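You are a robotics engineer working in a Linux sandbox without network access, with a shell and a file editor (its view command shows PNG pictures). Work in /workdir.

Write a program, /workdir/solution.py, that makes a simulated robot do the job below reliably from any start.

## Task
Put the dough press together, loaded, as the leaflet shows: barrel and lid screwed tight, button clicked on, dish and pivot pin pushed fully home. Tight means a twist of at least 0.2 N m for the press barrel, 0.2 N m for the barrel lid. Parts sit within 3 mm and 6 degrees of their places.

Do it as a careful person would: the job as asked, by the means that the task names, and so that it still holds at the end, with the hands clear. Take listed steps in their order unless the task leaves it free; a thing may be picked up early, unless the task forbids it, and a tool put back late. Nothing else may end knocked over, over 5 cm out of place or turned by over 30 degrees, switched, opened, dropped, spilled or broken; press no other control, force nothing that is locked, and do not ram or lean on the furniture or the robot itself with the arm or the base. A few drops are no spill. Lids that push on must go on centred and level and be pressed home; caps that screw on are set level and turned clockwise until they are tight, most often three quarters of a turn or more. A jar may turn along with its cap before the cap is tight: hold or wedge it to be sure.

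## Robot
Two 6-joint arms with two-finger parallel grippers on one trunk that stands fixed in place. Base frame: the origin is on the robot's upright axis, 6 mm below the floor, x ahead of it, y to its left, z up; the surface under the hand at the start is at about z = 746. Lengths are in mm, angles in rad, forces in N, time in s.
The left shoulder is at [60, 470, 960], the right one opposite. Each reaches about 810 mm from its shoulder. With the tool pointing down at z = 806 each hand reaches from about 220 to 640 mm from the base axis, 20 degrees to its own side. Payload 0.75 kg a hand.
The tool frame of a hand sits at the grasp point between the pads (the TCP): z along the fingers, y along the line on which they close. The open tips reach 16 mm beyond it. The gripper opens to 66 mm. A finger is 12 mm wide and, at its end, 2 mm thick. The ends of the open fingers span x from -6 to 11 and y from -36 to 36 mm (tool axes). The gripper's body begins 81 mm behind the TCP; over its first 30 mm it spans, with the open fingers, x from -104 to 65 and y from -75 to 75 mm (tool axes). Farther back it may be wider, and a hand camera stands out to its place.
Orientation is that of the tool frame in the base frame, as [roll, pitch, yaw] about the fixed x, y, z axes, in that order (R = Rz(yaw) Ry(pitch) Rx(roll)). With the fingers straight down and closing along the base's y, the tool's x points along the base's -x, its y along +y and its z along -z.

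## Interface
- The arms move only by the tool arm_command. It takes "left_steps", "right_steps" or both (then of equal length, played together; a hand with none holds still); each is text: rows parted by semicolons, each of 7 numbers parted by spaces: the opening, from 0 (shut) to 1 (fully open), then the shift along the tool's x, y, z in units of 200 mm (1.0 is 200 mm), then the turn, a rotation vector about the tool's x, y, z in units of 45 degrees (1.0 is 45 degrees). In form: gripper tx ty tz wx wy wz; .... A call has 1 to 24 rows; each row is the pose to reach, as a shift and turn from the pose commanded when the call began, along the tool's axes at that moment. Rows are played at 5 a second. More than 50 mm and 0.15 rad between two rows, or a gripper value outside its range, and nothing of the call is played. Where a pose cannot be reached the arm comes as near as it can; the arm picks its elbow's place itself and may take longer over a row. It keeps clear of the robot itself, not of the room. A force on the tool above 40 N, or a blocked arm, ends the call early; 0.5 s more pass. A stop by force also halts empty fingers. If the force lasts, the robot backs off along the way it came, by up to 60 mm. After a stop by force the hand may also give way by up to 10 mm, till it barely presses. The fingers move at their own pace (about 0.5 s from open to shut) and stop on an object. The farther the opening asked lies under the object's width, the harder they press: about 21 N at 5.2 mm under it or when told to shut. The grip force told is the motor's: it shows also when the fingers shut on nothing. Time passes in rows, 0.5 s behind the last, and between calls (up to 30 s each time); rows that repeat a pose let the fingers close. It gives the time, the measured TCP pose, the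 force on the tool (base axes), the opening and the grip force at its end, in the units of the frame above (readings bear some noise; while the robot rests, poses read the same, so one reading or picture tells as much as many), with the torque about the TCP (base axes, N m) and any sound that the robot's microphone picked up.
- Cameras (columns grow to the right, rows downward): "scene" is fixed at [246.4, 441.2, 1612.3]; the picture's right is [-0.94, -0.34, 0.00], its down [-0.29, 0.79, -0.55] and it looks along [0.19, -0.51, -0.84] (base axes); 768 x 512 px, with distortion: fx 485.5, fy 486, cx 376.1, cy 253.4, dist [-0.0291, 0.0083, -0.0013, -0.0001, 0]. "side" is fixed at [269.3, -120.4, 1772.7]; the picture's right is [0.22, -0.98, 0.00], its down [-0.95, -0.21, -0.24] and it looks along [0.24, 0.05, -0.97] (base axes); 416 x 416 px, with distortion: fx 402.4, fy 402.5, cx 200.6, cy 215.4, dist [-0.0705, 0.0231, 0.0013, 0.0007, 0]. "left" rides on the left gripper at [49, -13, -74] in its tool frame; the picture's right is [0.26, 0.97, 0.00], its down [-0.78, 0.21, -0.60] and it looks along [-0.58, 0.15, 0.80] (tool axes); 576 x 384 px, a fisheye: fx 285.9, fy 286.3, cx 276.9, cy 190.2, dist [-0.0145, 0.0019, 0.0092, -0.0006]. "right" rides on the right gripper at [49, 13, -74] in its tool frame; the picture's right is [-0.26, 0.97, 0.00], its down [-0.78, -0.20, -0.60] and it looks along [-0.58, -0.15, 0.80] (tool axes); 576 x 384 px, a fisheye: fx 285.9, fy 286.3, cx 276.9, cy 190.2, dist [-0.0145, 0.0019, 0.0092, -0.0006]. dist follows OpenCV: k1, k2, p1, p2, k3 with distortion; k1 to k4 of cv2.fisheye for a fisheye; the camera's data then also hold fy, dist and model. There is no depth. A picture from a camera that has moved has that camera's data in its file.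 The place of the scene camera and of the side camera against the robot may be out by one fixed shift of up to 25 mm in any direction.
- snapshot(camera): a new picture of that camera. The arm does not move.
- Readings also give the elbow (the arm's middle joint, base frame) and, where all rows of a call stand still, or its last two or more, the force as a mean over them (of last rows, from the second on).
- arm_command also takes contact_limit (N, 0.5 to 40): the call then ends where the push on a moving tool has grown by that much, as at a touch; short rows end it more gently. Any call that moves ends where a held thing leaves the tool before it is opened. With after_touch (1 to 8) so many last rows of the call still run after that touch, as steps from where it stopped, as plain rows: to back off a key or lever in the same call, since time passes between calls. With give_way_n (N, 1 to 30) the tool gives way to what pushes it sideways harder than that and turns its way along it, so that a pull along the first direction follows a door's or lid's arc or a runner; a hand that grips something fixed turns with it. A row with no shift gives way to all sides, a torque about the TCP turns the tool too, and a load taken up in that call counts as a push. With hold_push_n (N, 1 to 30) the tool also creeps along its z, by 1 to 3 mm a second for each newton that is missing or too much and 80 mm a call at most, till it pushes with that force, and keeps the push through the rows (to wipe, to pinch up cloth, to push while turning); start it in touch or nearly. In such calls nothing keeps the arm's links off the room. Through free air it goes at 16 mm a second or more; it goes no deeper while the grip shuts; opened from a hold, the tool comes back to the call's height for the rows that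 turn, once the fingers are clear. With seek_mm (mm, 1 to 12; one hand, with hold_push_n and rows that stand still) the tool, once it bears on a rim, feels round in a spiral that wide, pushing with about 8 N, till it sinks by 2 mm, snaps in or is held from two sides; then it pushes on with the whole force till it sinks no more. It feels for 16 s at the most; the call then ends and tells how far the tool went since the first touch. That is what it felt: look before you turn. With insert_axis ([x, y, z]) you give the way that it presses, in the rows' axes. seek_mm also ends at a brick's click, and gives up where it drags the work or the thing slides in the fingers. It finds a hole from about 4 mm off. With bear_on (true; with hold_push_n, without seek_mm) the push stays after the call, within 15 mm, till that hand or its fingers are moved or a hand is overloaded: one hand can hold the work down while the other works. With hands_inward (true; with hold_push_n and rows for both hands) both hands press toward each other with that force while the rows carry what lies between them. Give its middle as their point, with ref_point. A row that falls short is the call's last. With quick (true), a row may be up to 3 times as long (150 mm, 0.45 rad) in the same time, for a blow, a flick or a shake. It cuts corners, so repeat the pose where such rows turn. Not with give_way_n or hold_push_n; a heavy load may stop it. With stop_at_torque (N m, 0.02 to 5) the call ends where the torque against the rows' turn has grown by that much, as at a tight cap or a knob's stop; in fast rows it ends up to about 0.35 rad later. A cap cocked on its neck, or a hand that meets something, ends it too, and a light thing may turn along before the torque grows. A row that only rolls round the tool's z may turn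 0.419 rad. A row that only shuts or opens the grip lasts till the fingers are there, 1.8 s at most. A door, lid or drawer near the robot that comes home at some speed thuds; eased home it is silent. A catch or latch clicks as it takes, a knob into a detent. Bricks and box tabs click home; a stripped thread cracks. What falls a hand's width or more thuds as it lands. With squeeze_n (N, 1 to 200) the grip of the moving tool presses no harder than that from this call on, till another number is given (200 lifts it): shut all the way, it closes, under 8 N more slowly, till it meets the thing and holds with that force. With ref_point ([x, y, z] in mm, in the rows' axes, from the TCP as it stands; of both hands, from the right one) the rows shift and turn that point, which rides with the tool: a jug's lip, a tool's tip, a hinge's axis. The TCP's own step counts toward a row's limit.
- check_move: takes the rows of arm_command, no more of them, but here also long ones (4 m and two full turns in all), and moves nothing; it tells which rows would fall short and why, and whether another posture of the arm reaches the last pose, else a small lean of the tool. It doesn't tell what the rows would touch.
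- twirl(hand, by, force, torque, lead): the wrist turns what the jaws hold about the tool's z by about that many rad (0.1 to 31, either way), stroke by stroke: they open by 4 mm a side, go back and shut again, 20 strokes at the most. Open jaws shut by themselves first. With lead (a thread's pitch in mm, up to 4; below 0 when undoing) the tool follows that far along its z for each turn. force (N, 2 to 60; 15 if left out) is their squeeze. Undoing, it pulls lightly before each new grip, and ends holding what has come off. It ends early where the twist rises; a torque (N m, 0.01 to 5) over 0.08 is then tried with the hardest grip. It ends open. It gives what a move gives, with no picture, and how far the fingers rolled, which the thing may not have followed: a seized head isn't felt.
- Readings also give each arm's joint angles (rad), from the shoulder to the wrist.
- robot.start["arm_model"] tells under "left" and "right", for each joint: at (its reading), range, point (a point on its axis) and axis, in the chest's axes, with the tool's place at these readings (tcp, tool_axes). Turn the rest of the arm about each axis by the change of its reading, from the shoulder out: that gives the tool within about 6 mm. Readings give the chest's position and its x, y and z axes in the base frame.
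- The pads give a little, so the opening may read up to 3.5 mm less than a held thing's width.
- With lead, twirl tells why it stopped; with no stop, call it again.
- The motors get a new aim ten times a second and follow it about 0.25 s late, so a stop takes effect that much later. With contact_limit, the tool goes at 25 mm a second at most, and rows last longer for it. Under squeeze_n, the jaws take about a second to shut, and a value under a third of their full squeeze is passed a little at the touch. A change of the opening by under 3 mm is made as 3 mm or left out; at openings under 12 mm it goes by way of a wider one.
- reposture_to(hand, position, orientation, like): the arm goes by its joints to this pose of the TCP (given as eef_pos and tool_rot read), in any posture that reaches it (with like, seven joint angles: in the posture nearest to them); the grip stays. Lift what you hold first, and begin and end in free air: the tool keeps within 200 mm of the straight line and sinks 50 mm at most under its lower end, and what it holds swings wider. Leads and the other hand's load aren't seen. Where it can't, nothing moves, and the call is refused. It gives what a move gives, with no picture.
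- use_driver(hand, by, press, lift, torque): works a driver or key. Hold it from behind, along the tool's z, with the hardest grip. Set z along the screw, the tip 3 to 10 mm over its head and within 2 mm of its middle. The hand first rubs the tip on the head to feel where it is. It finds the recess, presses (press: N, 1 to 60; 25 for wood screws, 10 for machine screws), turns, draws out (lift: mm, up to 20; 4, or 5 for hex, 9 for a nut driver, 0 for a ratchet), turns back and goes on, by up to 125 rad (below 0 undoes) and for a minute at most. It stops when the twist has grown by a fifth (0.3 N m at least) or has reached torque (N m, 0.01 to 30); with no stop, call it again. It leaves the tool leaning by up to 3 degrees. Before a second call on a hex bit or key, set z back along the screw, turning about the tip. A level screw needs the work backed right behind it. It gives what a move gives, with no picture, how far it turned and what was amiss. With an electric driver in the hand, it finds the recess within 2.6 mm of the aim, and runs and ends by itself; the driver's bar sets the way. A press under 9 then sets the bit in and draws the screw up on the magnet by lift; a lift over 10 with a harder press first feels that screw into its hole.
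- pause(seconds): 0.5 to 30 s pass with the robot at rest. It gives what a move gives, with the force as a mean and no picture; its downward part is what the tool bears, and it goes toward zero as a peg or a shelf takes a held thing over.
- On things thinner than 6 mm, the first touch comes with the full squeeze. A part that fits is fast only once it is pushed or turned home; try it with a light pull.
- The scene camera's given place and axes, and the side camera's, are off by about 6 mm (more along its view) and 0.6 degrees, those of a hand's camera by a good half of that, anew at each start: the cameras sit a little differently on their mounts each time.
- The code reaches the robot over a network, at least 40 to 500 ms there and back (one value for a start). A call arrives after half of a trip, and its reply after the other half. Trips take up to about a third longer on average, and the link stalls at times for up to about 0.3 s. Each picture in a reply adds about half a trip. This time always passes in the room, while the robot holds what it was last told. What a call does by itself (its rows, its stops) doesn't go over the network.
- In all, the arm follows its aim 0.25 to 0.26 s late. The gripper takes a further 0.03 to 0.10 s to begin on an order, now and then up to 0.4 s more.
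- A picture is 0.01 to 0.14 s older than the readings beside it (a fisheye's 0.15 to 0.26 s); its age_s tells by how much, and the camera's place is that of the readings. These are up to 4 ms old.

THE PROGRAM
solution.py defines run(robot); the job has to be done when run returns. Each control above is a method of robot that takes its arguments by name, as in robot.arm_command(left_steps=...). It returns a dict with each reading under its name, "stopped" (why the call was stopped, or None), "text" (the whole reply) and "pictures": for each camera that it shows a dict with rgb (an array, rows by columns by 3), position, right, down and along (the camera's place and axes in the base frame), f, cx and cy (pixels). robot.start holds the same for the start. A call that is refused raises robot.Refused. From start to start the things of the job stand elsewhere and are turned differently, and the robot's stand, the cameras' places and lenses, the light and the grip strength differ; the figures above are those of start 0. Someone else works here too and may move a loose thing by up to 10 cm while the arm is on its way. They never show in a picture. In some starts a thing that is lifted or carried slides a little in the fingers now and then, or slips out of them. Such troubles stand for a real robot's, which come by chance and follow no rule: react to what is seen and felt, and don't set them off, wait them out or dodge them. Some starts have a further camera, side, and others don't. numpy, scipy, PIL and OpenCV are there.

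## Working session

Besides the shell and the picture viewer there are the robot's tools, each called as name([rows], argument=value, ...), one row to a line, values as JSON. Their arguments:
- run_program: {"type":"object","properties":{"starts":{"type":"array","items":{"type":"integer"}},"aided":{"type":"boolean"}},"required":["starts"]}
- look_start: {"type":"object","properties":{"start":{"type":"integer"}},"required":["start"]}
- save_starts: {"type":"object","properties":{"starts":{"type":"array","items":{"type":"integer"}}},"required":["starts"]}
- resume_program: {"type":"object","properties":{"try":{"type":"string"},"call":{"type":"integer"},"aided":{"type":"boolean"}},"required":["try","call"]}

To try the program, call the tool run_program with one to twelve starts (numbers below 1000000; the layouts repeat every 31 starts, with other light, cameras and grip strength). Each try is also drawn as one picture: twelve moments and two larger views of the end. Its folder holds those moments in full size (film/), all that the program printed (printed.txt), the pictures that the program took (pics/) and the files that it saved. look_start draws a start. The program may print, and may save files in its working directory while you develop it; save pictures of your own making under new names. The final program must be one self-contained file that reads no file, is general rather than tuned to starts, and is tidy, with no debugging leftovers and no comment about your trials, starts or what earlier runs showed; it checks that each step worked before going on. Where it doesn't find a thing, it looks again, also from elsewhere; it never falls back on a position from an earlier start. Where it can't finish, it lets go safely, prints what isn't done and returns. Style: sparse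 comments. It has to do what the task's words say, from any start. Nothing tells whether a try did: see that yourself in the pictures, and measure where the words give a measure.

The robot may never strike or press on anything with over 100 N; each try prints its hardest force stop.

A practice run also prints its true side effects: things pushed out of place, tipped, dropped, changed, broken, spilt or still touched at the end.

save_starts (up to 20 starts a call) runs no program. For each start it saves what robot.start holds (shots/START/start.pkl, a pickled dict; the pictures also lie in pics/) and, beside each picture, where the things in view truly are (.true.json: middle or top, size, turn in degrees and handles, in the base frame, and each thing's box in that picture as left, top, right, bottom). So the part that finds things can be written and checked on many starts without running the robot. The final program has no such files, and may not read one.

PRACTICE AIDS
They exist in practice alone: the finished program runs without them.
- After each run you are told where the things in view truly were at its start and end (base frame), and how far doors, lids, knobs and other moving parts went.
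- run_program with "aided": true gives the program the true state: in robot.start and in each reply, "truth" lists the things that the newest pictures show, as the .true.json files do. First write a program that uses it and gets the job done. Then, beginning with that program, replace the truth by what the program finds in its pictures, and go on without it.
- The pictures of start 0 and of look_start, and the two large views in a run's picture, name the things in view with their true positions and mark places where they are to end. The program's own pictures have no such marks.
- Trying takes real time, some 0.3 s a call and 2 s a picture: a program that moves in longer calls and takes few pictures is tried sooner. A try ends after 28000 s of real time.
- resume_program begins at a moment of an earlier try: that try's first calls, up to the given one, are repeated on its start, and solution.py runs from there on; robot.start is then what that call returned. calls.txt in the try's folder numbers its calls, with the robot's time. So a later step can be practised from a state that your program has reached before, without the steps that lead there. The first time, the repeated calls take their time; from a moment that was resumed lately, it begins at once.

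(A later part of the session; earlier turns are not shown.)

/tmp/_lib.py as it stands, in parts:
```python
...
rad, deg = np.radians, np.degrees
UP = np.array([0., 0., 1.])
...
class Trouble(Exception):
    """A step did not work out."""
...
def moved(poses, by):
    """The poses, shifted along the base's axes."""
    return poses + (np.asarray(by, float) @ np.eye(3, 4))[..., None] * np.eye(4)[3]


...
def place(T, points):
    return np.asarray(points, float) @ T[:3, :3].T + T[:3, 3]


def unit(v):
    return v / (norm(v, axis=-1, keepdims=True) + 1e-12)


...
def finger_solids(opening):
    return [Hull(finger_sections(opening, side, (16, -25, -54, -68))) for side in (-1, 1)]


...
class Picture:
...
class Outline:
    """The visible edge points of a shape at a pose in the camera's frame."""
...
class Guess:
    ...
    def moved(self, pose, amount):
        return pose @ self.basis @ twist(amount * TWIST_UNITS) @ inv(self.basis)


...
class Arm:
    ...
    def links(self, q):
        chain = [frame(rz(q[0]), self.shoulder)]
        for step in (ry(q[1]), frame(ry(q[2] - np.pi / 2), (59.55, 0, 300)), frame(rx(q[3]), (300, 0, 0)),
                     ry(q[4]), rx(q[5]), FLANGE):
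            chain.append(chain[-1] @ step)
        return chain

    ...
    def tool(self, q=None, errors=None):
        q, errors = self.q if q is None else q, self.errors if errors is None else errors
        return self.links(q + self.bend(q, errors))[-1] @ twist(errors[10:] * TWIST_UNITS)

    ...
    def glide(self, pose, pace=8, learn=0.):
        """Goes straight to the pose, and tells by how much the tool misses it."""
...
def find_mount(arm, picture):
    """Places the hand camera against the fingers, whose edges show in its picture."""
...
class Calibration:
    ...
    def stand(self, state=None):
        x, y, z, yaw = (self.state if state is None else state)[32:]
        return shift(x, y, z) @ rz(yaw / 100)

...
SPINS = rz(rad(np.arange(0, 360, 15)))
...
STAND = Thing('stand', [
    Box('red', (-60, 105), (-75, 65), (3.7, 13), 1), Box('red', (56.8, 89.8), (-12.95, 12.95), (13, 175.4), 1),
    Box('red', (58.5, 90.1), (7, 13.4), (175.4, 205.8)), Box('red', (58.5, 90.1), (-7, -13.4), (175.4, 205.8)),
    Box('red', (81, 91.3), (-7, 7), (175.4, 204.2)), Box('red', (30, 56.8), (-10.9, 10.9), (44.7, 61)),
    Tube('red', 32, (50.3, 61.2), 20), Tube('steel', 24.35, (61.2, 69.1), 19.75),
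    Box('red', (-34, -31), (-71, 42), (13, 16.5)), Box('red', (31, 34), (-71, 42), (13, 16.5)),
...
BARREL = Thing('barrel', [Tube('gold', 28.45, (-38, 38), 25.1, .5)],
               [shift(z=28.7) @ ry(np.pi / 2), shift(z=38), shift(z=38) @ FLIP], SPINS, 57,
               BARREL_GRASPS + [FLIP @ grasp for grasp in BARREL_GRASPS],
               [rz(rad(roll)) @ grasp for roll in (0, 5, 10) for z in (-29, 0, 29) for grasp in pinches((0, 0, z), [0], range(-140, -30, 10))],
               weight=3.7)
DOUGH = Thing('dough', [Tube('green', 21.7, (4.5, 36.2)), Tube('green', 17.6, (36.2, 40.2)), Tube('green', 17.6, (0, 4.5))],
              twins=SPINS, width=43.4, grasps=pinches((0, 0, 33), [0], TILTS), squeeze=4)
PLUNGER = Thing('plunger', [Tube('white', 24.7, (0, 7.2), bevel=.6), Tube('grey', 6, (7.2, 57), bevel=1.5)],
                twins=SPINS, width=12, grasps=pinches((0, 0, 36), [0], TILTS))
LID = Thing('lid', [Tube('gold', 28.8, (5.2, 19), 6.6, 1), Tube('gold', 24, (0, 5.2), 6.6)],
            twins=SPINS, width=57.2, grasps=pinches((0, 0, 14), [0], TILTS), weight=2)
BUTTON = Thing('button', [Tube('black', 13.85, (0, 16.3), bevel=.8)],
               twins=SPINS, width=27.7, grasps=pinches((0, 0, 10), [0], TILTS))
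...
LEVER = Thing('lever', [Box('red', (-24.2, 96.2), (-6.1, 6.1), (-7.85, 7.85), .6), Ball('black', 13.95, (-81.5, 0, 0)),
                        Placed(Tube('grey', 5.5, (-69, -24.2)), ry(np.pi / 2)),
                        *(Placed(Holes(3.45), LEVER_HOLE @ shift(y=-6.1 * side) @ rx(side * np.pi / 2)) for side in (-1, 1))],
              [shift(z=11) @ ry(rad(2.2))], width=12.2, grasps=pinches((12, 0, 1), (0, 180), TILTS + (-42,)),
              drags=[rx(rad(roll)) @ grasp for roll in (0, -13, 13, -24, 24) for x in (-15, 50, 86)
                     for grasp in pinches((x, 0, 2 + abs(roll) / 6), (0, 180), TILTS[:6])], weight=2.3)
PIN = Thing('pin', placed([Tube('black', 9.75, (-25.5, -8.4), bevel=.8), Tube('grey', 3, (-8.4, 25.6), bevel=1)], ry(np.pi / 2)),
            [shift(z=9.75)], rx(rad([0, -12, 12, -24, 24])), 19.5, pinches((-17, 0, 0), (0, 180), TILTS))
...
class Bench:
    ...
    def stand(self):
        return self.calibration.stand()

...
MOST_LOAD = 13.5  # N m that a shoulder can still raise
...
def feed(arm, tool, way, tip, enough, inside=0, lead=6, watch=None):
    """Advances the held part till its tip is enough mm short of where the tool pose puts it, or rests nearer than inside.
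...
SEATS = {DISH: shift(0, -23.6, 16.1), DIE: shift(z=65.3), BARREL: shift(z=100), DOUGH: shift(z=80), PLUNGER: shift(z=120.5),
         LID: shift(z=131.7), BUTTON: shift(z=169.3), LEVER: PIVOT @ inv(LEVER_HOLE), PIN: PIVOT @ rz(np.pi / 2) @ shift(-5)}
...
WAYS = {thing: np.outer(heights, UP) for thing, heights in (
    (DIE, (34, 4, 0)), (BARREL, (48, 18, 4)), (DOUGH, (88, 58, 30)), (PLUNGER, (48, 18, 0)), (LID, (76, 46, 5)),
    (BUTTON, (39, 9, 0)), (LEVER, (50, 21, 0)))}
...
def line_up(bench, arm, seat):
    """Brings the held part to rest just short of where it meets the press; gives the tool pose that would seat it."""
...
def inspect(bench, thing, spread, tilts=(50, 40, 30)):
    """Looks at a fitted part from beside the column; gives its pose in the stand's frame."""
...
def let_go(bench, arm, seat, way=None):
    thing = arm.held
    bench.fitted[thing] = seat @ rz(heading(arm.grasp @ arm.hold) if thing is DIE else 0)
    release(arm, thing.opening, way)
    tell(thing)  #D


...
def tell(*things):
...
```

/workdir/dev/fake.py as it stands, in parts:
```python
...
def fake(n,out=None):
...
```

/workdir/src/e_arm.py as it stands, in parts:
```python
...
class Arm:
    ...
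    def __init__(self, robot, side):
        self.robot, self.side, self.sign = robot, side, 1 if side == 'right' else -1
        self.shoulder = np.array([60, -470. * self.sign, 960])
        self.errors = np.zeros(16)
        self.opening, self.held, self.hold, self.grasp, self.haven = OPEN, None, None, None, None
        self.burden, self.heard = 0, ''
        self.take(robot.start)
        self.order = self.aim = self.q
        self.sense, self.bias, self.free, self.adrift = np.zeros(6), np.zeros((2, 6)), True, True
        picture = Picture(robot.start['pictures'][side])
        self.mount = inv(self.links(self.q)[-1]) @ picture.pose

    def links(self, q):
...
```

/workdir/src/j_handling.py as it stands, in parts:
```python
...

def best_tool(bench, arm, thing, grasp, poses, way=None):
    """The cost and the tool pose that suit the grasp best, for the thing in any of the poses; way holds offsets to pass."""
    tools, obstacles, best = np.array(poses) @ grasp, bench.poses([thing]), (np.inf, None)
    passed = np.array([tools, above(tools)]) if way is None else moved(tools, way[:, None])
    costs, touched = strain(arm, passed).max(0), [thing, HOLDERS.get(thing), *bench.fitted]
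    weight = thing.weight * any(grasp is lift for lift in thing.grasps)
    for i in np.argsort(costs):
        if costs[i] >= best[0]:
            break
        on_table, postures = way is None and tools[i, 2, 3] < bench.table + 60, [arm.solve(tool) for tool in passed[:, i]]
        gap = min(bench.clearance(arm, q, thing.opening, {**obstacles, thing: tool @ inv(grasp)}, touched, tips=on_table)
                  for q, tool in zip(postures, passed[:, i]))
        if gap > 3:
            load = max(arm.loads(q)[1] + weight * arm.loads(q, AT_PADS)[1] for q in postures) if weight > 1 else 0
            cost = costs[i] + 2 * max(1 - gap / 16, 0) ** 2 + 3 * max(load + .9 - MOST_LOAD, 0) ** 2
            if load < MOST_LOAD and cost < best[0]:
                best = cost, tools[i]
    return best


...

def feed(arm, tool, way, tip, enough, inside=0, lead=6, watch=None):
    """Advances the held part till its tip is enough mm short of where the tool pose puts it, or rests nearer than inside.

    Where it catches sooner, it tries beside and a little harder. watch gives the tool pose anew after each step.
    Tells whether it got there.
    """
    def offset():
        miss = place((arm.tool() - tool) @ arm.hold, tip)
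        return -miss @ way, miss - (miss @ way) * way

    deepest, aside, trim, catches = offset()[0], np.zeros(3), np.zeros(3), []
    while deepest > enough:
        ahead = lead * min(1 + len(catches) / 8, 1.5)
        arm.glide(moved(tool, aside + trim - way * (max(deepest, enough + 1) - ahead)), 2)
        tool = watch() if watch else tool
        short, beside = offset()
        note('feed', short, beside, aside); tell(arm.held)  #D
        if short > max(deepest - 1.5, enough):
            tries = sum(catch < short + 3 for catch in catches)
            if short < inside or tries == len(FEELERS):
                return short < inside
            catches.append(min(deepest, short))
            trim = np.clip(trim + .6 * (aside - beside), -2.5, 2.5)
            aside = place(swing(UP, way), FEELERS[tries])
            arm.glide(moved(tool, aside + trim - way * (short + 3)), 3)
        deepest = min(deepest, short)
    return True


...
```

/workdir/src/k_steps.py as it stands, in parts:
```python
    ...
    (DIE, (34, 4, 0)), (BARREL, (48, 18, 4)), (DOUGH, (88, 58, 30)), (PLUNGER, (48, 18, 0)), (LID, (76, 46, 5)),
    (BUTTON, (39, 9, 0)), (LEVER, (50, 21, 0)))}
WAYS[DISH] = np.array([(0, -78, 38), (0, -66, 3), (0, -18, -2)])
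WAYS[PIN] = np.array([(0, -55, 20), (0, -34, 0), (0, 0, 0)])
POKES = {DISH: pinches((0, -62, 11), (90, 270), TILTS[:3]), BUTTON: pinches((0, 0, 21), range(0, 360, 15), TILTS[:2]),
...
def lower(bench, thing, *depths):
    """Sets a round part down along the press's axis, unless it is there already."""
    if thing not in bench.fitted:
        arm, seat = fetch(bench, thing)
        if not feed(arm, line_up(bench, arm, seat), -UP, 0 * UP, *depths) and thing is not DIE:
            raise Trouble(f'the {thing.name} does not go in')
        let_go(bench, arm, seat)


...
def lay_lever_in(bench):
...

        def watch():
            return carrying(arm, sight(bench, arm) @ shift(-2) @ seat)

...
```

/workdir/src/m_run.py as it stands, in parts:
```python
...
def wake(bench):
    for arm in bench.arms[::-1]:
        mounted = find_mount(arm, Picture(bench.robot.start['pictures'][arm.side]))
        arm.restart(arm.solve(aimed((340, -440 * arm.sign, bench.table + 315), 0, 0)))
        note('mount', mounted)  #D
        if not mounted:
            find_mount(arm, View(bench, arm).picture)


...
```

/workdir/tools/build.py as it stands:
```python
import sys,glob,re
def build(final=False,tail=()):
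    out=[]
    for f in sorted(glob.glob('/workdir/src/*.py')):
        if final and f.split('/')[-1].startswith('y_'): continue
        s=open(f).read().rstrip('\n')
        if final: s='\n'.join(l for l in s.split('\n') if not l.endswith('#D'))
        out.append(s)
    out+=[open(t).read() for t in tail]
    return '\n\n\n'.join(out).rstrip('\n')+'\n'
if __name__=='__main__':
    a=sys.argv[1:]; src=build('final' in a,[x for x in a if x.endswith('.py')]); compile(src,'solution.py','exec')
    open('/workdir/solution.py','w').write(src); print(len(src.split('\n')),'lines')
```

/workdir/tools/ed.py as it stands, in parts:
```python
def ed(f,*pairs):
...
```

```bash
cd /workdir && cat src/ia_survey.py src/l_stand.py
```

```text
# ---------------------------------------------------------------- finding things on the table

def disc(tint, radius, z):
    return Rim(tint, (radius, radius), radius, z)


# What each thing shows from above as it lies on the table, in the order in which they are sought.
MARKS = {STAND: [Placed(Rim('red', (82.5, 70), 1, 10), shift(22.5, -5))],
         LEAFLET: [Wire('white', (0, -210, 0), (0, 210, 0), (-1, 0, 0)),
                   *(Wire('white', (.36 * z, 210 * side, z), (.36 * z + 12, 210 * side, z), (0, side, 0))
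                     for side in (-1, 1) for z in (5, 16, 50, 100))],
         BARREL: [Rim('gold', (38 + more, 28 + more), 6 + more, 28) for more in (0, 5, 10)], LID: [disc('gold', 29, 12)],
         DOUGH: [disc('green', 23, 25)],
         LEVER: [Placed(Rim('red', (60, 8), 1, 10), shift(36)), Placed(disc('black', 15, 12), shift(-81.5))],
         CRADLE: [Placed(Rim('wood', (30, 25), 1, 4), shift(-2))],
         DISH: [Rim('white', (29, 58), 9, 16), Rim('white', (23, 52), 4, 16, -1)], DIE: [disc('dotted', 19.5, 14)],
         PLUNGER: [disc('white', 24.7, 5)], BUTTON: [disc('black', 15, 8)], PIN: [Placed(disc('black', 11, 10), shift(-17))]}
HEADINGS = rz(rad(np.arange(0, 360, 5)))


class Survey:
    """Edges from several views, laid on level planes over the table, where the things' marks can be matched."""
    PITCH = 2.5
    GRID = np.stack(np.mgrid[150:800:PITCH, -520:580:PITCH, :1], -1)[:, :, 0]

    def __init__(self, views, table, covers=()):
        self.views, self.table, self.fields, self.weights = views, table, {}, []
        for view in views:
            back = inv(view.camera)
            rays = place(back, self.GRID[::4, ::4] + UP * (table + 10))
            blockers = view.hand + [(shape, back @ pose) for shape, pose in covers]
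            shown = view.picture.inside(view.picture.project(rays))
            shown[shown] = ~hidden(rays[shown], blockers, -2)
            self.weights.append(cv2.resize(shown * (350 / norm(rays, axis=-1)) ** 3, self.GRID.shape[1::-1]))

    def field(self, kind, height):
        """The mean outward direction of the tint's edges, as complex numbers."""
        if (kind, height) not in self.fields:
            total, points = 0, self.GRID + UP * (self.table + height)
            for view, weight in zip(self.views, self.weights):
                pixels = view.picture.project(place(inv(view.camera), points)).astype(np.float32)
                tint = cv2.remap(view.picture.tint(kind), pixels, None, cv2.INTER_LINEAR, borderMode=cv2.BORDER_REPLICATE)
                slope = np.stack(np.gradient(cv2.GaussianBlur(tint, (0, 0), 1)), -1) @ [-1, -1j]
                total = total + weight * slope / (abs(slope) + .05)
            self.fields[kind, height] = total / (sum(self.weights) + .3)
        return self.fields[kind, height]

    def match(self, marks):
        total, count = 0, 0
        for mark in marks:
            points, _, away = (np.concatenate(column) for column in zip(*mark.edges(UP, self.PITCH)))
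            cells = (points[:, :2] / self.PITCH).round().astype(int)
            pattern = np.zeros(2 * abs(cells).max(0) + 1, np.complex64)
            np.add.at(pattern, tuple((abs(cells).max(0) - cells).T), away[:, :2] @ [1, -1j])
            total, count = total + fftconvolve(self.field(mark.tint, points[0, 2]), pattern, 'same').real, count + len(points)
        return total / count

    def proposals(self, thing, spins, allowed, count):
        """The likeliest places on the table."""
        scores = np.array([self.match(placed(MARKS[thing], spin)) for spin in spins])
        best = scores.max(0) * allowed
        for _ in range(count):
            i, j = np.unravel_index(best.argmax(), best.shape)
            yield shift(*self.GRID[i, j] + UP * self.table) @ spins[scores[:, i, j].argmax()]
            best[norm(self.GRID - self.GRID[i, j], axis=-1) < 25] = -1

    def judge(self, thing, pose):
        """Fits the thing in the views that show the pose best; gives their joint merit and score, and the pose found."""
        def showing(view):
            seen = inv(view.camera) @ pose
            return Outline(view.picture, thing.shape, seen, view.blockers([thing]), 8).share ** 2 / norm(seen[:3, 3])

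        best, *others = sorted(self.views, key=showing, reverse=True)[:3]
        fits = [find_near(best, thing, pose, 7)]
        fits += [find_near(view, thing, fits[0].world, 2, thing is DIE) for view in others]
        return *np.average([(fit.merit, fit.score) for fit in fits], 0, [1 + len(fit.outline.points) for fit in fits]), fits[0].world


def footprint_gap(thing, pose, points):
    """How far the points lie from the thing, seen from above."""
    planes = ConvexHull(place(pose, thing.points)[:, :2]).equations
    return (points[..., :2] @ planes[:, :2].T + planes[:, 2]).max(-1)


def find_stand(bench):
    """Seeks the stand from high above, wherever it may be."""
    for (x, y, azimuth), arm in itertools.product(((300, 150, 35), (330, 300, 35), (330, 300, 0), (270, 250, 70)), bench.arms):
        bench.travel(arm, aimed((x, -arm.sign * y, bench.table + 295), arm.sign * rad(azimuth), rad(5)))
        view, middle = View(bench, arm), MARKS[STAND][0].at
        fit = max((view.find(bench.press, pose @ middle @ spin @ inv(middle), (10, 10, 15, 3, 3, 5), middle, list(bench.poses()))
                   for pose in Survey([view], bench.table).proposals(STAND, HEADINGS[:36], True, 2) for spin in SPINS[::6]),
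                  key=lambda fit: fit.merit)
        if fit.score > .65 and fit.count > 400:
            return fit.world
    raise Trouble('the stand is not to be seen')


def candidates(bench, survey, thing):
    """Poses in which the thing may lie, away from the things that are known."""
    allowed = np.min([footprint_gap(*each, survey.GRID) for each in bench.poses([SAUCER] * (thing is DOUGH)).items()], 0) > 6
    spins = SPINS[:1] if thing.spins_at(thing.rests[0]) else {LEVER: HEADINGS, PIN: SPINS[::2], CRADLE: SPINS[:6]}.get(thing, HEADINGS[:36:2])
    rests = {CRADLE: SPINS[::6], DOUGH: [ON_SAUCER]}.get(thing, thing.rests[:2])
    return [pose @ rest for pose in survey.proposals(thing, spins, allowed, 4 - len(rests) // 2) for rest in rests]


def look_closely(bench, thing, pose):
    arms = sorted(bench.arms, key=lambda arm: norm(arm.shoulder - pose[:3, 3]))
    gazes = [(azimuth, tilt, distance) for distance in (180, 240) for tilt in (5, 20, 35) for azimuth in (0, -30, 30)]
    for view in itertools.islice(views_of(bench, place(pose, thing.middle), gazes, arms), 2):
        fit = find_near(view, thing, pose, 7)
        if fit.score > .6 and fit.count > 25:
            return fit.world


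def locate(bench, survey, thing):
    """Checks the thing's last known place, else seeks it; a doubtful find gets a closer look."""
    known = bench.loose.pop(thing, bench.loose[CRADLE] @ IN_CRADLE if thing is PIN else None)
    finds = [] if known is None else [survey.judge(thing, known)]
    if not finds or finds[0][1] < .7:
        finds += [survey.judge(thing, pose) for pose in candidates(bench, survey, thing)]
    for merit, score, pose in sorted(finds, key=first, reverse=True)[:4]:
        note('LOCATE', thing.name, pose[:2, 3], 'merit', merit, 'score', score, 'others', np.sort([f[0] for f in finds if norm(f[2] - pose) > 12])[::-1][:2])  #D
        if score < .7:
            pose = look_closely(bench, thing, pose)
        if pose is not None:
            turned = thing is BARREL and known is not None and pose[:3, 2] @ known[:3, 2] < 0
            bench.loose[thing] = pose @ FLIP if turned else pose
            return
    raise Trouble(f'the {thing.name} is not to be seen')


def look_around(bench):
    """Finds every loose thing, each time from other viewpoints, and the part of the table that is known to bear things."""
    views, (ahead, aside) = [], next(bench.viewpoints)
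    for arm in sorted(bench.arms, key=lambda arm: -arm.q[0] * arm.sign):
        for x, y, tilt in ((560, 0, 18), (320, 0, 0), (320, 170, -5), (560, 170, 8), (560, 340, 8), (320, 340, -5)):
            point = np.array([x + ahead, -arm.sign * (y + aside), bench.table])
            views.append(view_from(bench, arm, gazing(arm, point, -deg(arm.bearing(point)) * y / 400, tilt, 360)))
    survey = Survey([view for view in views if view], bench.table, [(bench.press, bench.stand)])
    if LEAFLET not in bench.loose:
        behind = survey.GRID[..., 0] > max(bench.stand[0, 3] + 40, 480)
        bench.loose[LEAFLET], = survey.proposals(LEAFLET, rz(rad(np.arange(-24, 24, 1.5))), behind, 1)
    for thing in MARKS:
        if thing not in (STAND, LEAFLET, *bench.fitted):
            locate(bench, survey, thing)
        if thing is DOUGH and SAUCER not in bench.loose:
            bench.loose[SAUCER] = bench.loose[DOUGH] @ inv(ON_SAUCER)
    if bench.ground is None:
        bench.ground = ground_of(bench)


def ground_of(bench):
    axes = rz(heading(bench.loose[LEAFLET]))
    points = np.concatenate([place(inv(axes) @ pose, thing.points) for thing, pose in bench.poses().items()])
    return Placed(Box('none', *zip(points.min(0)[:2], points.max(0)[:2]), (-9999, 9999)), axes)
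# ---------------------------------------------------------------- bringing the stand within reach of both hands
# It is too heavy to lift: shut fingers tow it by its ring, or turn it by a push near a corner.

WORK_PLACE, LEEWAY = np.array([390., 35., -78.]), np.array([35., 70., 38.])
BALANCE, FOOT_SPREAD = np.array([33., -3, 0]), 80.
FOOTPRINT = Box('none', (-60, 105), (-75, 65), (-999, 999))
CORNERS = np.array(list(itertools.product((-60, 105), (-75, 65), [0], [1])))
# Points on the base's sides, and the inward direction there.
PUSH_POINTS = [((x, y, 8), (0, -np.sign(y), 0)) for x in (-44, 89) for y in (-75, 65)]
PUSH_POINTS += [((x, y, 8), (-np.sign(x), 0, 0)) for x in (-60, 105) for y in (-59, 49)]


class Stroke:
    """The stand's poses during one push, with the fingertips' place at each."""

    def __init__(self, poses, tips):
        self.poses, self.tips = np.concatenate([poses[:1], poses]), tips
        self.checks, self.arm, self.attitude = np.linspace(0, len(poses), 5).astype(int), None, None

    def zones(self):
        return [(STAND, pose) for pose in self.poses[::-2]] + [(FINGERS, tool) for tool in moved(self.attitude, self.tips[::3])]

    def gaps(self, points):
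        """How far each point lies from the stand before the stroke, and at the least from stand and fingers during it."""
        gaps = FOOTPRINT.gap((points - self.poses[self.checks, None, :3, 3]) @ self.poses[self.checks, :3, :3])
        return gaps[0], np.minimum(gaps, norm(points[:, :2] - self.tips[self.checks, None, :2], axis=-1) - 16).min(0)

    def choose_hand(self, bench):
        """Chooses the arm and the tool's attitude that suit the stroke best, and gives their cost."""
        options, ends, ways = [], self.tips[[0, -1]], unit(self.tips[[1, -1]] - self.tips[[0, -2]])
        for arm in bench.arms:
            attitudes = rz(arm.bearing(ends[0])) @ PUSHING
            costs = strain(arm, moved(attitudes, np.r_[self.tips[::-4], ends[:1], ends + UP * HOVER][:, None])).max(0)
            costs += 12 * np.maximum(.2 - attitudes[:, :3, 2] @ ways.T, 0).max(1) ** 2 + 20 * np.maximum(.9 + attitudes[:, 2, 2], 0)
            options += [(cost, arm, attitude) for cost, attitude in zip(costs, attitudes) if cost < 9]
        for cost, self.arm, self.attitude in sorted(options, key=first):
            if self.misses(bench, bench.loose):
                return cost
        return np.inf

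    def misses(self, bench, obstacles):
        return all(bench.clearance(self.arm, self.arm.solve(moved(self.attitude, self.tips[i])), 0,
                                   {**obstacles, STAND: self.poses[i], COLUMN: self.poses[i]}, [STAND]) > 11 for i in self.checks)


PUSHING = np.array([aimed((0, 0, 0), *rad(angles)) @ shift(-3.6, 0, -16)
                    for angles in itertools.product(range(-88, 89, 22), (2, 14, 24, 34, 45), (0, -45, 45))])


def tow(stand, goal):
    step, lever = np.r_[goal - stand[:2, 3], 0], -stand[:3, :3] @ BALANCE
    shares, askew = np.linspace(0, 1, 2 + int(norm(step) / 8)), np.angle(complex(*step[:2]) / complex(*lever[:2]))
    fading = np.exp(-shares * norm(step) * norm(lever) / (FOOT_SPREAD ** 2 + lever @ lever))
    poses = moved(stand @ rz(askew - 2 * np.arctan(np.tan(askew / 2) * fading)), np.outer(shares, step))
    return Stroke(poses, np.r_[poses[:, :3, 3], poses[-1:, :3, 3] + 9 * unit(step)] + 49 * UP)


def shove(stand, point, inward, angle):
    leverage = np.cross(point - BALANCE, inward)[2]
    centre = shift(*BALANCE + np.cross(UP, inward) * FOOT_SPREAD ** 2 / leverage)
    poses = stand @ centre @ rz(np.sign(leverage) * np.linspace(0, angle, 2 + int(angle / .05))) @ inv(centre)
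    return Stroke(poses, np.r_[[place(stand, point - 18 * inward)], poses[:, :3] @ np.r_[point - 4 * inward, 1]])


def strokes_from(stand):
    goals = [WORK_PLACE[:2] + offset for offset in itertools.product((-20, 0, 20, 50), (-50, -20, 10, 40, 70))]
    goals += list(stand[:2, 3] + circle(8, 45)[:, :2])
    return ([tow(stand, goal) for goal in goals if norm(goal - stand[:2, 3]) > 15]
            + [shove(stand, *np.array(push, float), rad(angle)) for push in PUSH_POINTS for angle in (18, 35, 55)])


def misplacement(stand):
    x, y, yaw = np.r_[stand[:2, 3], deg(heading(stand))] - WORK_PLACE
    return abs(np.array([x, y, wrap(yaw, 360)])) / LEEWAY


def work_cost(bench, poses):
    """How awkward the assembly would be with the stand as it is supposed to be."""
    bench.fitted, cost = {}, screwing(bench, 165)[0]
    for thing, seat in SEATS.items():
        if thing in (DISH, DOUGH, LEVER, PIN) and cost < np.inf:
            seated, least = seating(bench, thing)
            cost += min((price / 4 + min(seated(arm, grasp)[0], least + 2.5) for price, arm, grasp, _ in grips(bench, thing, poses[thing])),
                        default=np.inf if thing in HOLDERS else least + 2.5)
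        bench.fitted[thing] = seat
    return cost


def plan_strokes(bench, fixed):
    """A best-first search for strokes that end with the stand well placed; each comes with the things in its way."""
    points = [place(pose, thing.points) for thing, pose in bench.loose.items()]
    things, firsts, points = list(bench.loose), np.cumsum([0] + [len(each) for each in points[:-1]]), np.concatenate(points)
    movable, queue, order, visited = [thing for thing in things if thing not in fixed], [], itertools.count(), set()

    def add(cost, plan, stage):
        off = misplacement(plan[-1][0].poses[-1] if plan else bench.stand)
        guess = min(off[:2] @ off[:2], 2.5 + .2 * norm(off[:2])) + min(off[2] ** 2, 2.6 * off[2])
        if cost < np.inf:
            heapq.heappush(queue, (cost + guess, next(order), cost, plan, stage))

    add(0, [], 'reached')
    while queue and len(visited) < 250:
        _, _, cost, plan, stage = heapq.heappop(queue)
        stand = plan[-1][0].poses[-1] if plan else bench.stand
        supposed, cell = bench.supposing(stand, movable), tuple(np.r_[stand[:2, 3] / 18, heading(stand) / .2].round())
        if stage == 'done':
            note('PLAN', cost, len(visited), *[('tow' if s.tips[0][2] > bench.table + 30 else 'shove', *np.r_[s.poses[-1][:2, 3], deg(heading(s.poses[-1]))].round().astype(int).tolist(), *[t.name for t in near]) for s, near in plan])  #D
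            return plan
        if stage == 'final':
            lane = min(footprint_gap(LANE, stand, place(bench.loose[thing], thing.points)).min() for thing in fixed)
            add(cost + (max(work_cost(supposed, bench.loose) - 3.5, 0) / 2 if lane > 8 else np.inf), plan, 'done')
        elif stage == 'proposed' and cell not in visited:
            add(cost + plan[-1][0].choose_hand(supposed) / 2, plan, 'reached')
        elif cell not in visited:
            visited.add(cell)
            if misplacement(stand).max() < 1.4:
                add(cost, plan, 'final')
            cleared = [thing for _, near in plan for thing in near]
            for stroke in strokes_from(stand):
                before, during = (np.minimum.reduceat(gaps, firsts) for gaps in stroke.gaps(points))
                near = {thing: gap for thing, was, gap in zip(things, before, during) if gap < min(20, was - 2)}
                price = sum(.4 * (thing not in cleared) if thing in movable else (20 - gap) / 4 + 20 * (gap < 5) for thing, gap in near.items())
                overhang = bench.ground.gap(CORNERS @ stroke.poses[:, :3].transpose(0, 2, 1)).max(1)
                price += max(overhang.max() - max(overhang[0], 8), 0) / 4
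                add(cost + 1.8 + price, plan + [(stroke, [thing for thing in near if thing in movable])], 'proposed')
    raise Blocked('no way to move the stand')


def make_stroke(bench, stroke):
    arm, attitude = stroke.arm, stroke.attitude
    note('hand', arm.side, attitude[:3, 2])  #D
    arm.opening = OPEN / 2
    bench.travel(arm, moved(attitude, stroke.tips[0] + UP * HOVER))
    tools, lead = moved(attitude, place(sight(bench, arm) @ inv(stroke.poses[0]), stroke.tips)), np.zeros(3)
    arm.opening = 0
    arm.glide(shift(z=25) @ tools[0], 5, .6)
    arm.glide(tools[0], 6)
    tell(STAND)  #D
    try:
        for part in np.array_split(tools[1:], 1 + len(tools) // 4):
            miss = arm.glide(moved(part[-1], lead), 6) + lead
            lead = np.clip(lead - .6 * miss, [-15, -15, -14], 15)
            note('pushed', miss, lead); tell(STAND)  #D
            if norm(miss) > 28:
                break
    finally:
        done = norm(tools[:, :3, 3] - arm.tool()[:3, 3], axis=1).argmin()
        bench.calibration.disturb(15, .3, stroke.poses[done] @ inv(stroke.poses[0]))
        arm.relax()
        back = moved(arm.tool(), 4 * unit(stroke.tips[-2] - stroke.tips[-1]))
        arm.haven = shift(z=HOVER) @ back
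        arm.glide(back)
        arm.glide(arm.haven, 12, .3)
    note('EXPECTED', stroke.poses[-1][:2, 3], deg(heading(stroke.poses[-1]))); tell(STAND)  #D
    if not measure_stand(bench, [arm, arm.partner], 1):
        raise Trouble('the stand is not where it was put')


def place_stand(bench):
    stuck = []
    for _ in range(16):
        fixed = [thing for thing in bench.loose if not thing.grasps or thing in HOLDERS] + stuck
        plan = plan_strokes(bench, fixed)
        goal = plan[-1][0].poses[-1] if plan else bench.stand
        zones = [zone for stroke, _ in plan for zone in stroke.zones()] + [(LANE, goal)]
        if not plan:
            break
        stroke, near = plan[0]
        try:
            for thing, pose in bench.poses([STAND, *fixed]).items():
                if thing in near or not stroke.misses(bench, {thing: pose}):
                    set_aside(bench, thing, zones, pose[:2, 3])
        except Blocked:
            if thing not in bench.loose:
                raise
            stuck.append(thing)
            continue
        make_stroke(bench, stroke)
        stuck = []
    else:
        raise Trouble('the stand does not come to its place')
    for thing, pose in bench.poses([STAND, DISH, *fixed]).items():
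        if footprint_gap(LANE, goal, place(pose, thing.points)).min() < 12:
            set_aside(bench, thing, zones, pose[:2, 3])
    for arm in bench.arms:
        measure_stand(bench, [arm], 3, 6)
```

```bash
cd /workdir && cat dev/fake.py dev/plan_all.py dev/t_run.py tools/ed.py src/y_debug.py
```

```text
import sys; sys.path.insert(0,'/workdir/tools')
import L
from L import *
CLOCK=[0.]
def _send(self,orders,**o):
    last=self.order
    for q in orders:
        d=untwist(inv(self.links(last)[-1])@self.links(q)[-1]); CLOCK[0]+=.2*max(1,np.ceil(norm(d[:3])/47),np.ceil(norm(d[3:])/.145)); last=q
    CLOCK[0]+=.8
    self.order=orders[-1]; self.q=self.aim; self.torque=.5*(not WRONG[0])
    if self.opening: self.width=self.opening
    elif not self.held:
        p=(self.tool()@PAD)[:3,3][None]; P=B[0].poses([PLUNGER,DOUGH]*(LID in B[0].fitted))
        t=min((t for t in P if t.width),key=lambda t:t.gap(P[t],p)); self.width=t.width if t.gap(P[t],p)<5 else 0
def _restart(self,q): self.q=self.aim=self.order=q
class FF:
    score=1.;count=100
class FV:
    def __init__(s,bench,arm): s.bench,s.arm=bench,arm; CLOCK[0]+=.8; PICS[0]+=1; WRONG[0]&=not bench.wrong_ends
    def find(s,shape,pose,*a,**k): f=FF(); f.world=pose; return f
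    def find_press(s,*a,**k): return s.find(0,s.bench.stand)
    def find_held(s,*a,**k): return FF()
B=[None]; PICS=[0]; WRONG=[False]
Arm.send=_send; Arm.restart=_restart; L.View=FV; Calibration.update=lambda *a:True
def fake(n,out=None):
    b=Bench(FakeRobot(n%31)); B[0]=b; CLOCK[0]=0; PICS[0]=0; WRONG[0]=n%2==1
    P=true_poses(truth(n%31)); r=np.random.default_rng(n)
    if LEAFLET not in P: P[LEAFLET]=LEAF[n%31] if n%31 in LEAF else shift(max(place(p,t.points)[:,0].max() for t,p in P.items())+22,P[STAND][1,3],P[STAND][2,3])
    if n>30:
        for _ in range(200):
            S=shift(*r.uniform(-70,70,2))@P[STAND]
            if min(footprint_gap(STAND,S,place(p,t.points)).min() for t,p in P.items() if t is not STAND)>10: P[STAND]=S; break
    b.calibration=Calibration(b.arms,P.pop(STAND)); b.loose=P; b.ground=ground_of(b)
    OUT[:]=[out] if out else []
    return b
LEAF=pickle.load(open('/workdir/dev/leaf.pkl','rb'))
def top(b,label='',sc=.55):
    im=np.full((int(620*sc),int(1000*sc),3),255,np.uint8); f=lambda P:np.c_[(520-P[:,1])*sc,(790-P[:,0])*sc].astype(np.int32)
    g=np.array([(x,y,0) for x in range(170,790,10) for y in range(-480,520,10)])
    for u in f(g[b.ground.gap(g)<0]): cv2.circle(im,tuple(int(v) for v in u),3,(230,230,230),-1)
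    for t,p in b.poses().items():
        P=f(place(p,t.points)); cv2.polylines(im,[cv2.convexHull(P)],True,(0,0,200) if t is STAND else (0,0,0),1); cv2.putText(im,t.name[:3],tuple(int(v) for v in P.mean(0)-[10,0]),0,.35,(200,0,0))
    cv2.polylines(im,[cv2.convexHull(f(place(b.stand,COLUMN.points)))],True,(0,0,200),1)
    for a in b.arms:
        cv2.polylines(im,[f(np.array([T[:3,3] for T in a.links(a.q)]))],False,(0,150,0),1)
    cv2.putText(im,label,(5,12),0,.45,(0,0,0)); return im
_jab=Arm.jab
def jab(s,by): _jab(s,by); s.heard+='snap'
Arm.jab=jab
import sys; sys.path.insert(0,'/workdir/dev')
from fake import *
import io,traceback
from multiprocessing import Pool
def brief(text):
    out=[]
    for l in text.split('\n'):
        w=l.split()
        if 'ASIDE' in l: out.append('~'+w[2][:3])
        if 'DRAW' in l: out.append('<'+w[2][:3])
        if 'FETCH' in l: out.append('%s(%s%.0f %.1f)'%(w[2][:3],w[3][0],float(w[5]),float(w[9])))
        if 'PLAN' in l: out.append('T' if "('tow'" in w[4:5][0:1]+[''] or (w[4:] and 'tow' in w[4]) else 'S' if w[4:] else '.')
    return ' '.join(out)
def one(n):
    o=io.StringIO(); b=fake(n,o); t=time.time(); t1=t
    try:
        for a in b.arms: a.restart(a.solve(aimed((340,-440*a.sign,1060),0,0)))
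        for s in list(STEPS.values())[:1 if os.environ.get('S') else None]:
            s(b)
            if s is place_stand: t1=time.time()
        r='ok'
    except Trouble as e: r=str(e)+' @'+where(e)
    if os.environ.get('V'): print('\n'.join(l for l in o.getvalue().split('\n') if any(k in l for k in ('PLAN','ASIDE','DRAW','FETCH','hand'))))
    print(n,r,'%.0f+%.0fs sim %.0f'%(t1-t,time.time()-t1,CLOCK[0]),np.r_[b.stand[:2,3],deg(heading(b.stand))].round().astype(int),brief(o.getvalue()),flush=True)
    return None if r=='ok' else top(b,f'{n} {r}')
A=[int(a) for a in sys.argv[1:]] or range(31)
if len(A)==1: I=[one(A[0])]
else:
    with Pool(2) as p: I=p.map(one,A,1)
I=[i for i in I if i is not None]
if I: mont(I[:9],3,'/workdir/v/m.png')
import glob as _g
_run, _attempt, _Bench = run, attempt, Bench


def attempt(bench, step, *more):
    _attempt(bench, step, *more)
    bench.left.send([bench.left.order])
    names = lambda d: {t.name: p for t, p in d.items()}
    arms = [{k: v for k, v in vars(a).items() if k not in ('robot', 'reply', 'partner', 'held')} for a in bench.arms]
    rest = {k: v for k, v in vars(bench).items() if k not in ('robot', 'arms', 'left', 'right', 'loose', 'fitted', 'calibration')}
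    t = bench.left.reply['t']
    pickle.dump(dict(step=step.__name__, calls=CALLS[0], key=np.r_[bench.left.q, bench.right.q], t=t, arms=arms, loose=names(bench.loose), fitted=names(bench.fitted), rest=rest,
                     state=bench.calibration.state, cov=bench.calibration.covariance) | dict(rest=rest | dict(ground=(bench.ground.solid.ends, bench.ground.at))), open(f'cp_{CALLS[0]}_{step.__name__}.pkl', 'wb'))
    note('CHECKPOINT', step.__name__, t, 'cpu', time.process_time()); save_log()


def run(robot):
    global Bench, wake
    robot = Counting(robot)
    if robot.start['t'] > 1:
        robot.start.setdefault('pictures', {})
        for s in ('left', 'right'):
            robot.start['pictures'][s] = pickle.load(open('/workdir/shots/0/start.pkl', 'rb'))['pictures'][s]
        bench = _Bench(robot); key = np.r_[bench.left.q, bench.right.q]
        cp = min((pickle.load(open(f, 'rb')) for f in _g.glob('/workdir/runs/*/cp_*.pkl')), key=lambda c: 100 * abs(c['key'] - key).max() + abs(c['t'] - robot.start['t']))
        note('RESUME', cp['step'], cp['t'], robot.start['t'], abs(cp['key'] - key).max() * 1000)
        by = {t.name: t for t in NAMES}; CALLS[0] = cp['calls']
        for a, d in zip(bench.arms, cp['arms']):
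            vars(a).update(d); a.adrift = True
        cp['rest'].pop('either_end', 0); vars(bench).update(cp['rest']); bench.ground = Placed(Box('none', *bench.ground[0].T), bench.ground[1])
        bench.loose, bench.fitted = ({by[k]: v for k, v in cp[w].items()} for w in ('loose', 'fitted'))
        bench.calibration.state, bench.calibration.covariance = cp['state'], cp['cov']
        Bench, wake = lambda robot: bench, lambda bench: None
        for name in list(STEPS):
            if STEPS.pop(name).__name__ == cp['step']: break
    try:
        _run(robot)
    except Exception as e:
        import traceback; note(traceback.format_exc()); print('FAILED', repr(e))
    if TRUTH:
        robot.snapshot(camera='scene'); note('FINAL'); tell(STAND, *SEATS)
    save_log()
def ed(f,*pairs):
    p='/workdir/'+(f if '/' in f else __import__('glob').glob('/workdir/src/'+f+'*')[0][9:]); s=open(p).read()
    for a,b in zip(pairs[::2],pairs[1::2]):
        if isinstance(a,tuple):
            i=s.index(a[0]); j=s.index(a[1],i) if a[1] else len(s); s=s[:i]+b+s[j:]
        else:
            assert s.count(a)==1,(f,s.count(a),a); s=s.replace(a,b)
    open(p,'w').write(s)
import pickle, time
LOG = []
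np.set_printoptions(precision=2, suppress=True, linewidth=200)
OUT = []
TRUTH = {}


def save_log():
    pictures = [l for l in LOG if l[0] == 'snap']
    for l in pictures:
        if not isinstance(l[3]['rgb'], bytes):
            l[3]['rgb'] = cv2.imencode('.jpg', l[3]['rgb'], [cv2.IMWRITE_JPEG_QUALITY, 97, cv2.IMWRITE_JPEG_SAMPLING_FACTOR, 0x111111])[1].tobytes()
    pickle.dump(LOG, open('log.pkl', 'wb'))


def sound(reply):
    return ' '.join(l for l in reply['text'].split('\n') if not l.startswith(('left', 'right', 'chest', 't:', 'stops so')))


def note(*words):
    if OUT:
        print(CALLS[0], *(f'{w:.2f}' if isinstance(w, float) else w for w in words), file=OUT[0], flush=True)


CALLS = [0]


def where(e):
    import traceback
    return '>'.join(f.name for f in traceback.extract_tb(e.__traceback__)[1:])


class Counting:
    def __init__(self, robot):
        self.robot, self.start, self.Refused = robot, robot.start, robot.Refused
        self.keep(robot.start)
        OUT.append(open('out.txt', 'w'))

    def keep(self, reply):
        TRUTH.update({t['name']: t for t in reply.get('truth', [])})
        return reply

    def __getattr__(self, name):
        def call(**words):
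            CALLS[0] += 1
            return self.keep(getattr(self.robot, name)(**words))
        return call


def record(fit):
    o = fit.outline
    good = (abs(fit.miss) < 1.2) & (fit.trust > .08) if hasattr(fit, 'miss') and len(fit.miss) == len(o.pixels) else np.zeros(len(o.pixels), bool)
    return dict(pixels=o.pixels.astype(np.float32), crease=o.kind == 'crease', good=good, pose=fit.pose, score=fit.score)


NAMES = {STAND: 'dough press stand', DISH: 'catch dish', DIE: 'noodle die', BARREL: 'press barrel', DOUGH: 'dough roll', PLUNGER: 'plunger', LID: 'barrel lid',
         BUTTON: 'thrust button', LEVER: 'press lever', PIN: 'pivot pin', CRADLE: 'pin cradle', SAUCER: 'dough saucer', LEAFLET: 'leaflet'}


def true_poses(truth):
    z = truth['dough press stand']['foot_top_z'][0]
    out = {}
    for thing, name in NAMES.items():
        t = truth.get('pivot pin' if thing is CRADLE else name)
        if t:
            ground = shift(*t['centre'][:2], z) @ rz(rad(t['yaw']))
            extra = {STAND: shift(-22.5, 5), PIN: rz(np.pi / 2), CRADLE: rz(np.pi / 2), DOUGH: shift(z=5), LEAFLET: rz(np.pi / 2) @ shift(-96)}.get(thing, np.eye(4))
            out[thing] = ground @ extra @ (IN_CRADLE if thing is PIN else thing.rests[0])
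    return out


def tell(*things):
    if 'dough press stand' in TRUTH:
        S = true_poses(TRUTH)[STAND]
        for thing in [t for t in things if NAMES[t] in TRUTH]:
            t = TRUTH[NAMES[thing]]
            if thing is STAND:
                note('TRUE stand', S[:3, 3], t['yaw'], 'tilt', t['tilt'])
            else:
                note('TRUE', thing.name, place(inv(S), t['centre']).round(1), 'yaw', round(deg(wrap(rad(t['yaw']) - heading(S)))), 'tilt', t['tilt'], np.array(t['foot_top_z']) - S[2, 3])
```

```bash
cd /workdir && cat > dev/vis_seat.py <<'E'
import sys; sys.path.insert(0,'/workdir/dev')
from fake import *
b=fake(9); arm=b.right; pic=Picture(b.robot.start['pictures']['right'])
for thing,seat in SEATS.items():
    if thing in (BARREL,DOUGH,PLUNGER,LID,BUTTON,LEVER,PIN):
        print(thing.name)
        pts=np.concatenate([STAND.points]+[place(p,t.points) for t,p in b.fitted.items() if t in (BARREL,LID)])
        for g in thing.grasps[:7 if thing is BARREL else 99]:
            row=[]
            for tw in (SPINS[::6] if thing.twins is SPINS else [np.eye(4)]):
                st,en,end=WAYS[thing]; tool=moved(seat@tw,en+11*unit(en-end))@g; back=inv(tool@arm.mount)
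                o=Outline(pic,b.press,back,[(finger_solids(thing.width),inv(arm.mount)),(thing.shape,inv(arm.mount)@inv(g))])
                x,y,z=place(back,pts).T
                row.append('%d/%d'%(len(o.points),((y<0)&(y>-.72*z)&(abs(x)<1.2*z)).sum()))
            print('  ',round(deg(np.arctan2(g[2,0],-g[2,2]))),'az',round(g[1,1]),*row,end=';')
        print()
    b.fitted[thing]=seat
E
python3 dev/vis_seat.py
```

```text
barrel
   35 az 1 309/148 273/180 296/217 298/233;   45 az 1 364/118 328/130 277/190 312/181;   55 az 1 352/66 339/89 235/146 254/121;   65 az 1 214/12 301/49 156/99 182/45;   -35 az 1 166/170 171/167 23/102 116/128;   -45 az 1 112/132 130/89 0/47 86/78;   -55 az 1 26/73 110/37 0/12 62/22;
dough
   0 az 1 498/369 537/386 338/302 598/430;   -12 az 1 480/310 487/339 323/237 452/344;   -22 az 1 393/247 413/263 262/168 338/249;   -32 az 1 284/176 279/151 126/89 233/171;   -42 az 1 175/125 220/88 73/53 166/103;   -50 az 1 114/100 185/76 30/51 146/101;   15 az 1 396/343 372/434 295/364 481/466;   30 az 1 296/273 253/354 230/355 232/404;
plunger
   0 az 1 415/370 524/391 294/302 610/432;   -12 az 1 361/306 475/343 275/236 453/338;   -22 az 1 297/245 418/264 229/164 352/247;   -32 az 1 198/172 297/146 110/80 279/164;   -42 az 1 116/124 221/86 79/48 207/104;   -50 az 1 55/96 185/75 28/47 165/97;   15 az 1 317/344 380/437 271/365 506/473;   30 az 1 218/273 265/356 246/358 305/409;
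lid
   0 az 1 421/375 474/415 295/301 580/440;   -12 az 1 434/297 534/350 336/220 484/322;   -22 az 1 348/238 438/262 234/134 347/226;   -32 az 1 226/157 294/126 107/35 235/122;   -42 az 1 162/123 248/91 96/25 197/90;   -50 az 1 122/113 216/79 79/27 181/79;   15 az 1 227/355 224/454 204/374 320/485;   30 az 1 267/283 175/371 194/380 179/424;
button
   0 az 1 502/459 566/497 325/386 642/525;   -12 az 1 445/382 501/435 286/306 468/409;   -22 az 1 324/316 412/341 198/221 340/308;   -32 az 1 247/228 317/194 126/106 280/194;   -42 az 1 179/177 265/146 99/83 221/147;   -50 az 1 131/161 240/123 85/72 210/127;   15 az 1 387/440 363/536 283/457 493/570;   30 az 1 370/350 258/439 303/448 318/497;
lever
   0 az 1 303/470;   -12 az 1 249/396;   -22 az 1 125/318;   -32 az 1 66/228;   -42 az 1 56/138;   -50 az 1 64/100;   15 az 1 198/450;   30 az 1 110/350;   42 az 1 35/205;   0 az -1 218/379;   -12 az -1 120/264;   -22 az -1 45/139;   -32 az -1 22/49;   -42 az -1 13/19;   -50 az -1 9/4;   15 az -1 227/464;   30 az -1 200/496;   42 az -1 145/376;
pin
   0 az 1 429/448;   -12 az 1 495/453;   -22 az 1 485/440;   -32 az 1 456/397;   -42 az 1 336/265;   -50 az 1 239/209;   15 az 1 300/281;   30 az 1 162/88;   0 az -1 333/205;   -12 az -1 167/92;   -22 az -1 101/44;   -32 az -1 94/26;   -42 az -1 55/26;   -50 az -1 71/35;   15 az -1 477/412;   30 az -1 488/512;
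```

```bash
cd /workdir && python3 - <<'E'
import sys; sys.path.insert(0,'tools')
from ed import ed
ed('e_arm',"""        picture = Picture(robot.start['pictures'][side])
        self.mount = inv(self.links(self.q)[-1]) @ picture.pose
""","""        self.picture = Picture(robot.start['pictures'][side])
        self.mount = inv(self.links(self.q)[-1]) @ self.picture.pose
""")
ed('m_run',"find_mount(arm, Picture(bench.robot.start['pictures'][arm.side]))","find_mount(arm, arm.picture)")
ed('j_hand',"def best_tool(",'''def blindness(bench, arm, tool, thing, grasp):
    """A cost that rises where the camera sees little of the press past the fingers."""
    near = [(finger_solids(thing.width), inv(arm.mount)), (thing.shape, inv(grasp @ arm.mount))]
    count = len(Outline(arm.picture, bench.press, inv(tool @ arm.mount) @ bench.stand, near).points)
    return (60 / count) ** 2 if count > 40 else np.inf


def best_tool(''',
"""3 * max(load + .9 - MOST_LOAD, 0) ** 2
""","""3 * max(load + .9 - MOST_LOAD, 0) ** 2
            if way is not None and cost < best[0]:
                cost += blindness(bench, arm, moved(tools[i], way[:2].mean(0)), thing, grasp)
""")
ed('k_steps',"(BUTTON, (39, 9, 0)), (LEVER, (50, 21, 0)))}","(BUTTON, (39, 9, 0)))}",
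"WAYS[PIN] =","WAYS[LEVER] = np.array([(-36, 0, 30), (-22, 0, 6), (0, 0, 6)])\nWAYS[PIN] =",
("""
        def watch():""","        let_go(bench, arm, seat)\n    pose = inspect(bench, LEVER"),"""        tool, way = line_up(bench, arm, seat), bench.stand[:3, 0]
        if not feed(arm, moved(tool, 6 * UP), way, (96, 0, 0), 4, 8, 4.5):
            raise Trouble('the lever does not go in')
        for along, height in ((3, 4), (4, 2), (4, 0), (3, -3)):
            arm.glide(moved(tool, along * way + height * UP), 2)
            tell(LEVER)  #D
""")
ed('j_hand',"lead=6, watch=None):","lead=6):",""" and a little harder. watch gives the tool pose anew after each step.
    Tells whether it got there.""",""" and a little harder. Tells whether it got there.""","        tool = watch() if watch else tool\n","")
E
grep -n "def finger_solids" -B1 src/c_hand.py; python3 tools/build.py dev/t_run.py && V=1 python3 dev/plan_all.py 4; ls runs/039_start4/*.pkl; tail -3 runs/039_start4/calls.txt | cut -c1-150; sed -n 569,573p runs/039_start4/calls.txt | cut -c1-150
```

```text
23-
24:def finger_solids(opening):
2256 lines
0 PLAN 4.59 2 ('shove', 409, 62, -101, 'lid', 'button')
0 ASIDE lid right -> [ 445. -120.  732.] cost 0.03 tried 0
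0 ASIDE button right -> [385. -75. 732.] cost 0.06 tried 0
0 hand left [-0.11 -0.22 -0.97]
0 PLAN 0.00 1
0 FETCH dish left tilt -0.00 cost 0.22 seat 0.07 0.07
0 FETCH die left tilt 15.00 cost 0.60 seat 0.26 0.26
0 DRAW barrel left [-60.62  35.     0.  ] cost 9.72
0 FETCH barrel left tilt -125.00 cost 7.22 seat 1.04 0.48
0 ASIDE barrel left -> [370.  195.  760.7] cost 2.60 tried 8
0 FETCH barrel left tilt 45.00 cost 2.50 seat 0.72 0.48
0 FETCH dough left tilt -0.00 cost 0.14 seat 0.07 0.07
0 FETCH plunger left tilt -22.00 cost 0.57 seat 0.19 0.07
0 ASIDE lid right -> [295. -90. 732.] cost 0.09 tried 0
0 FETCH lid left tilt -12.00 cost 0.21 seat 0.07 0.07
0 FETCH button right tilt 30.00 cost 1.55 seat 0.60 0.07
0 DRAW lever right [-17.5  -30.31   0.  ] cost 1.30
0 ASIDE lever right -> [ 340. -105.  743.] cost 2.39 tried 3
0 FETCH lever left tilt 30.00 cost 1.60 seat 0.42 0.09
0 FETCH pin right tilt -12.00 cost 0.78 seat 0.32 0.26
4 ok 4+18s sim 756 [ 409   62 -101] S ~lid ~but . dis(l-0 0.1) die(l15 0.3) <bar bar(l-125 1.0) ~bar bar(l45 0.7) dou(l-0 0.1) plu(l-22 0.2) ~lid lid(l-12 0.1) but(r30 0.6) <lev ~lev lev(l30 0.4) pin(r-12 0.3)
runs/039_start4/cp_341_screw_barrel_on.pkl
runs/039_start4/cp_368_load_dough.pkl
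runs/039_start4/cp_397_insert_plunger.pkl
runs/039_start4/cp_529_screw_lid_on.pkl
runs/039_start4/cp_571_click_button_on.pkl
runs/039_start4/log.pkl
892 1655.8 s arm_command
893 1658.8 s arm_command
894 1659.0 s snapshot
569 1081.8 s arm_command
570 1083.6 s arm_command
571 1084.5 s arm_command
572 1089.3 s arm_command
573 1092.9 s arm_command
```

```bash
cd /workdir && python3 - <<'E'
import sys; sys.path.insert(0,'tools')
from ed import ed
ed('c_hand',"def finger_solids(opening):","@functools.lru_cache(64)\ndef finger_solids(opening):")
E
python3 tools/build.py dev/t_run.py && python3 dev/plan_all.py 9
```

```text
2257 lines
9 ok 7+14s sim 650 [368 -24 -98] S S . dis(l-0 0.1) die(l-22 0.3) <bar bar(l45 0.8) ~bar bar(l-135 0.8) dou(l-12 0.2) plu(l-12 0.2) lid(r-12 0.2) but(l-22 0.2) lev(r15 0.5) pin(r-12 0.3)
```

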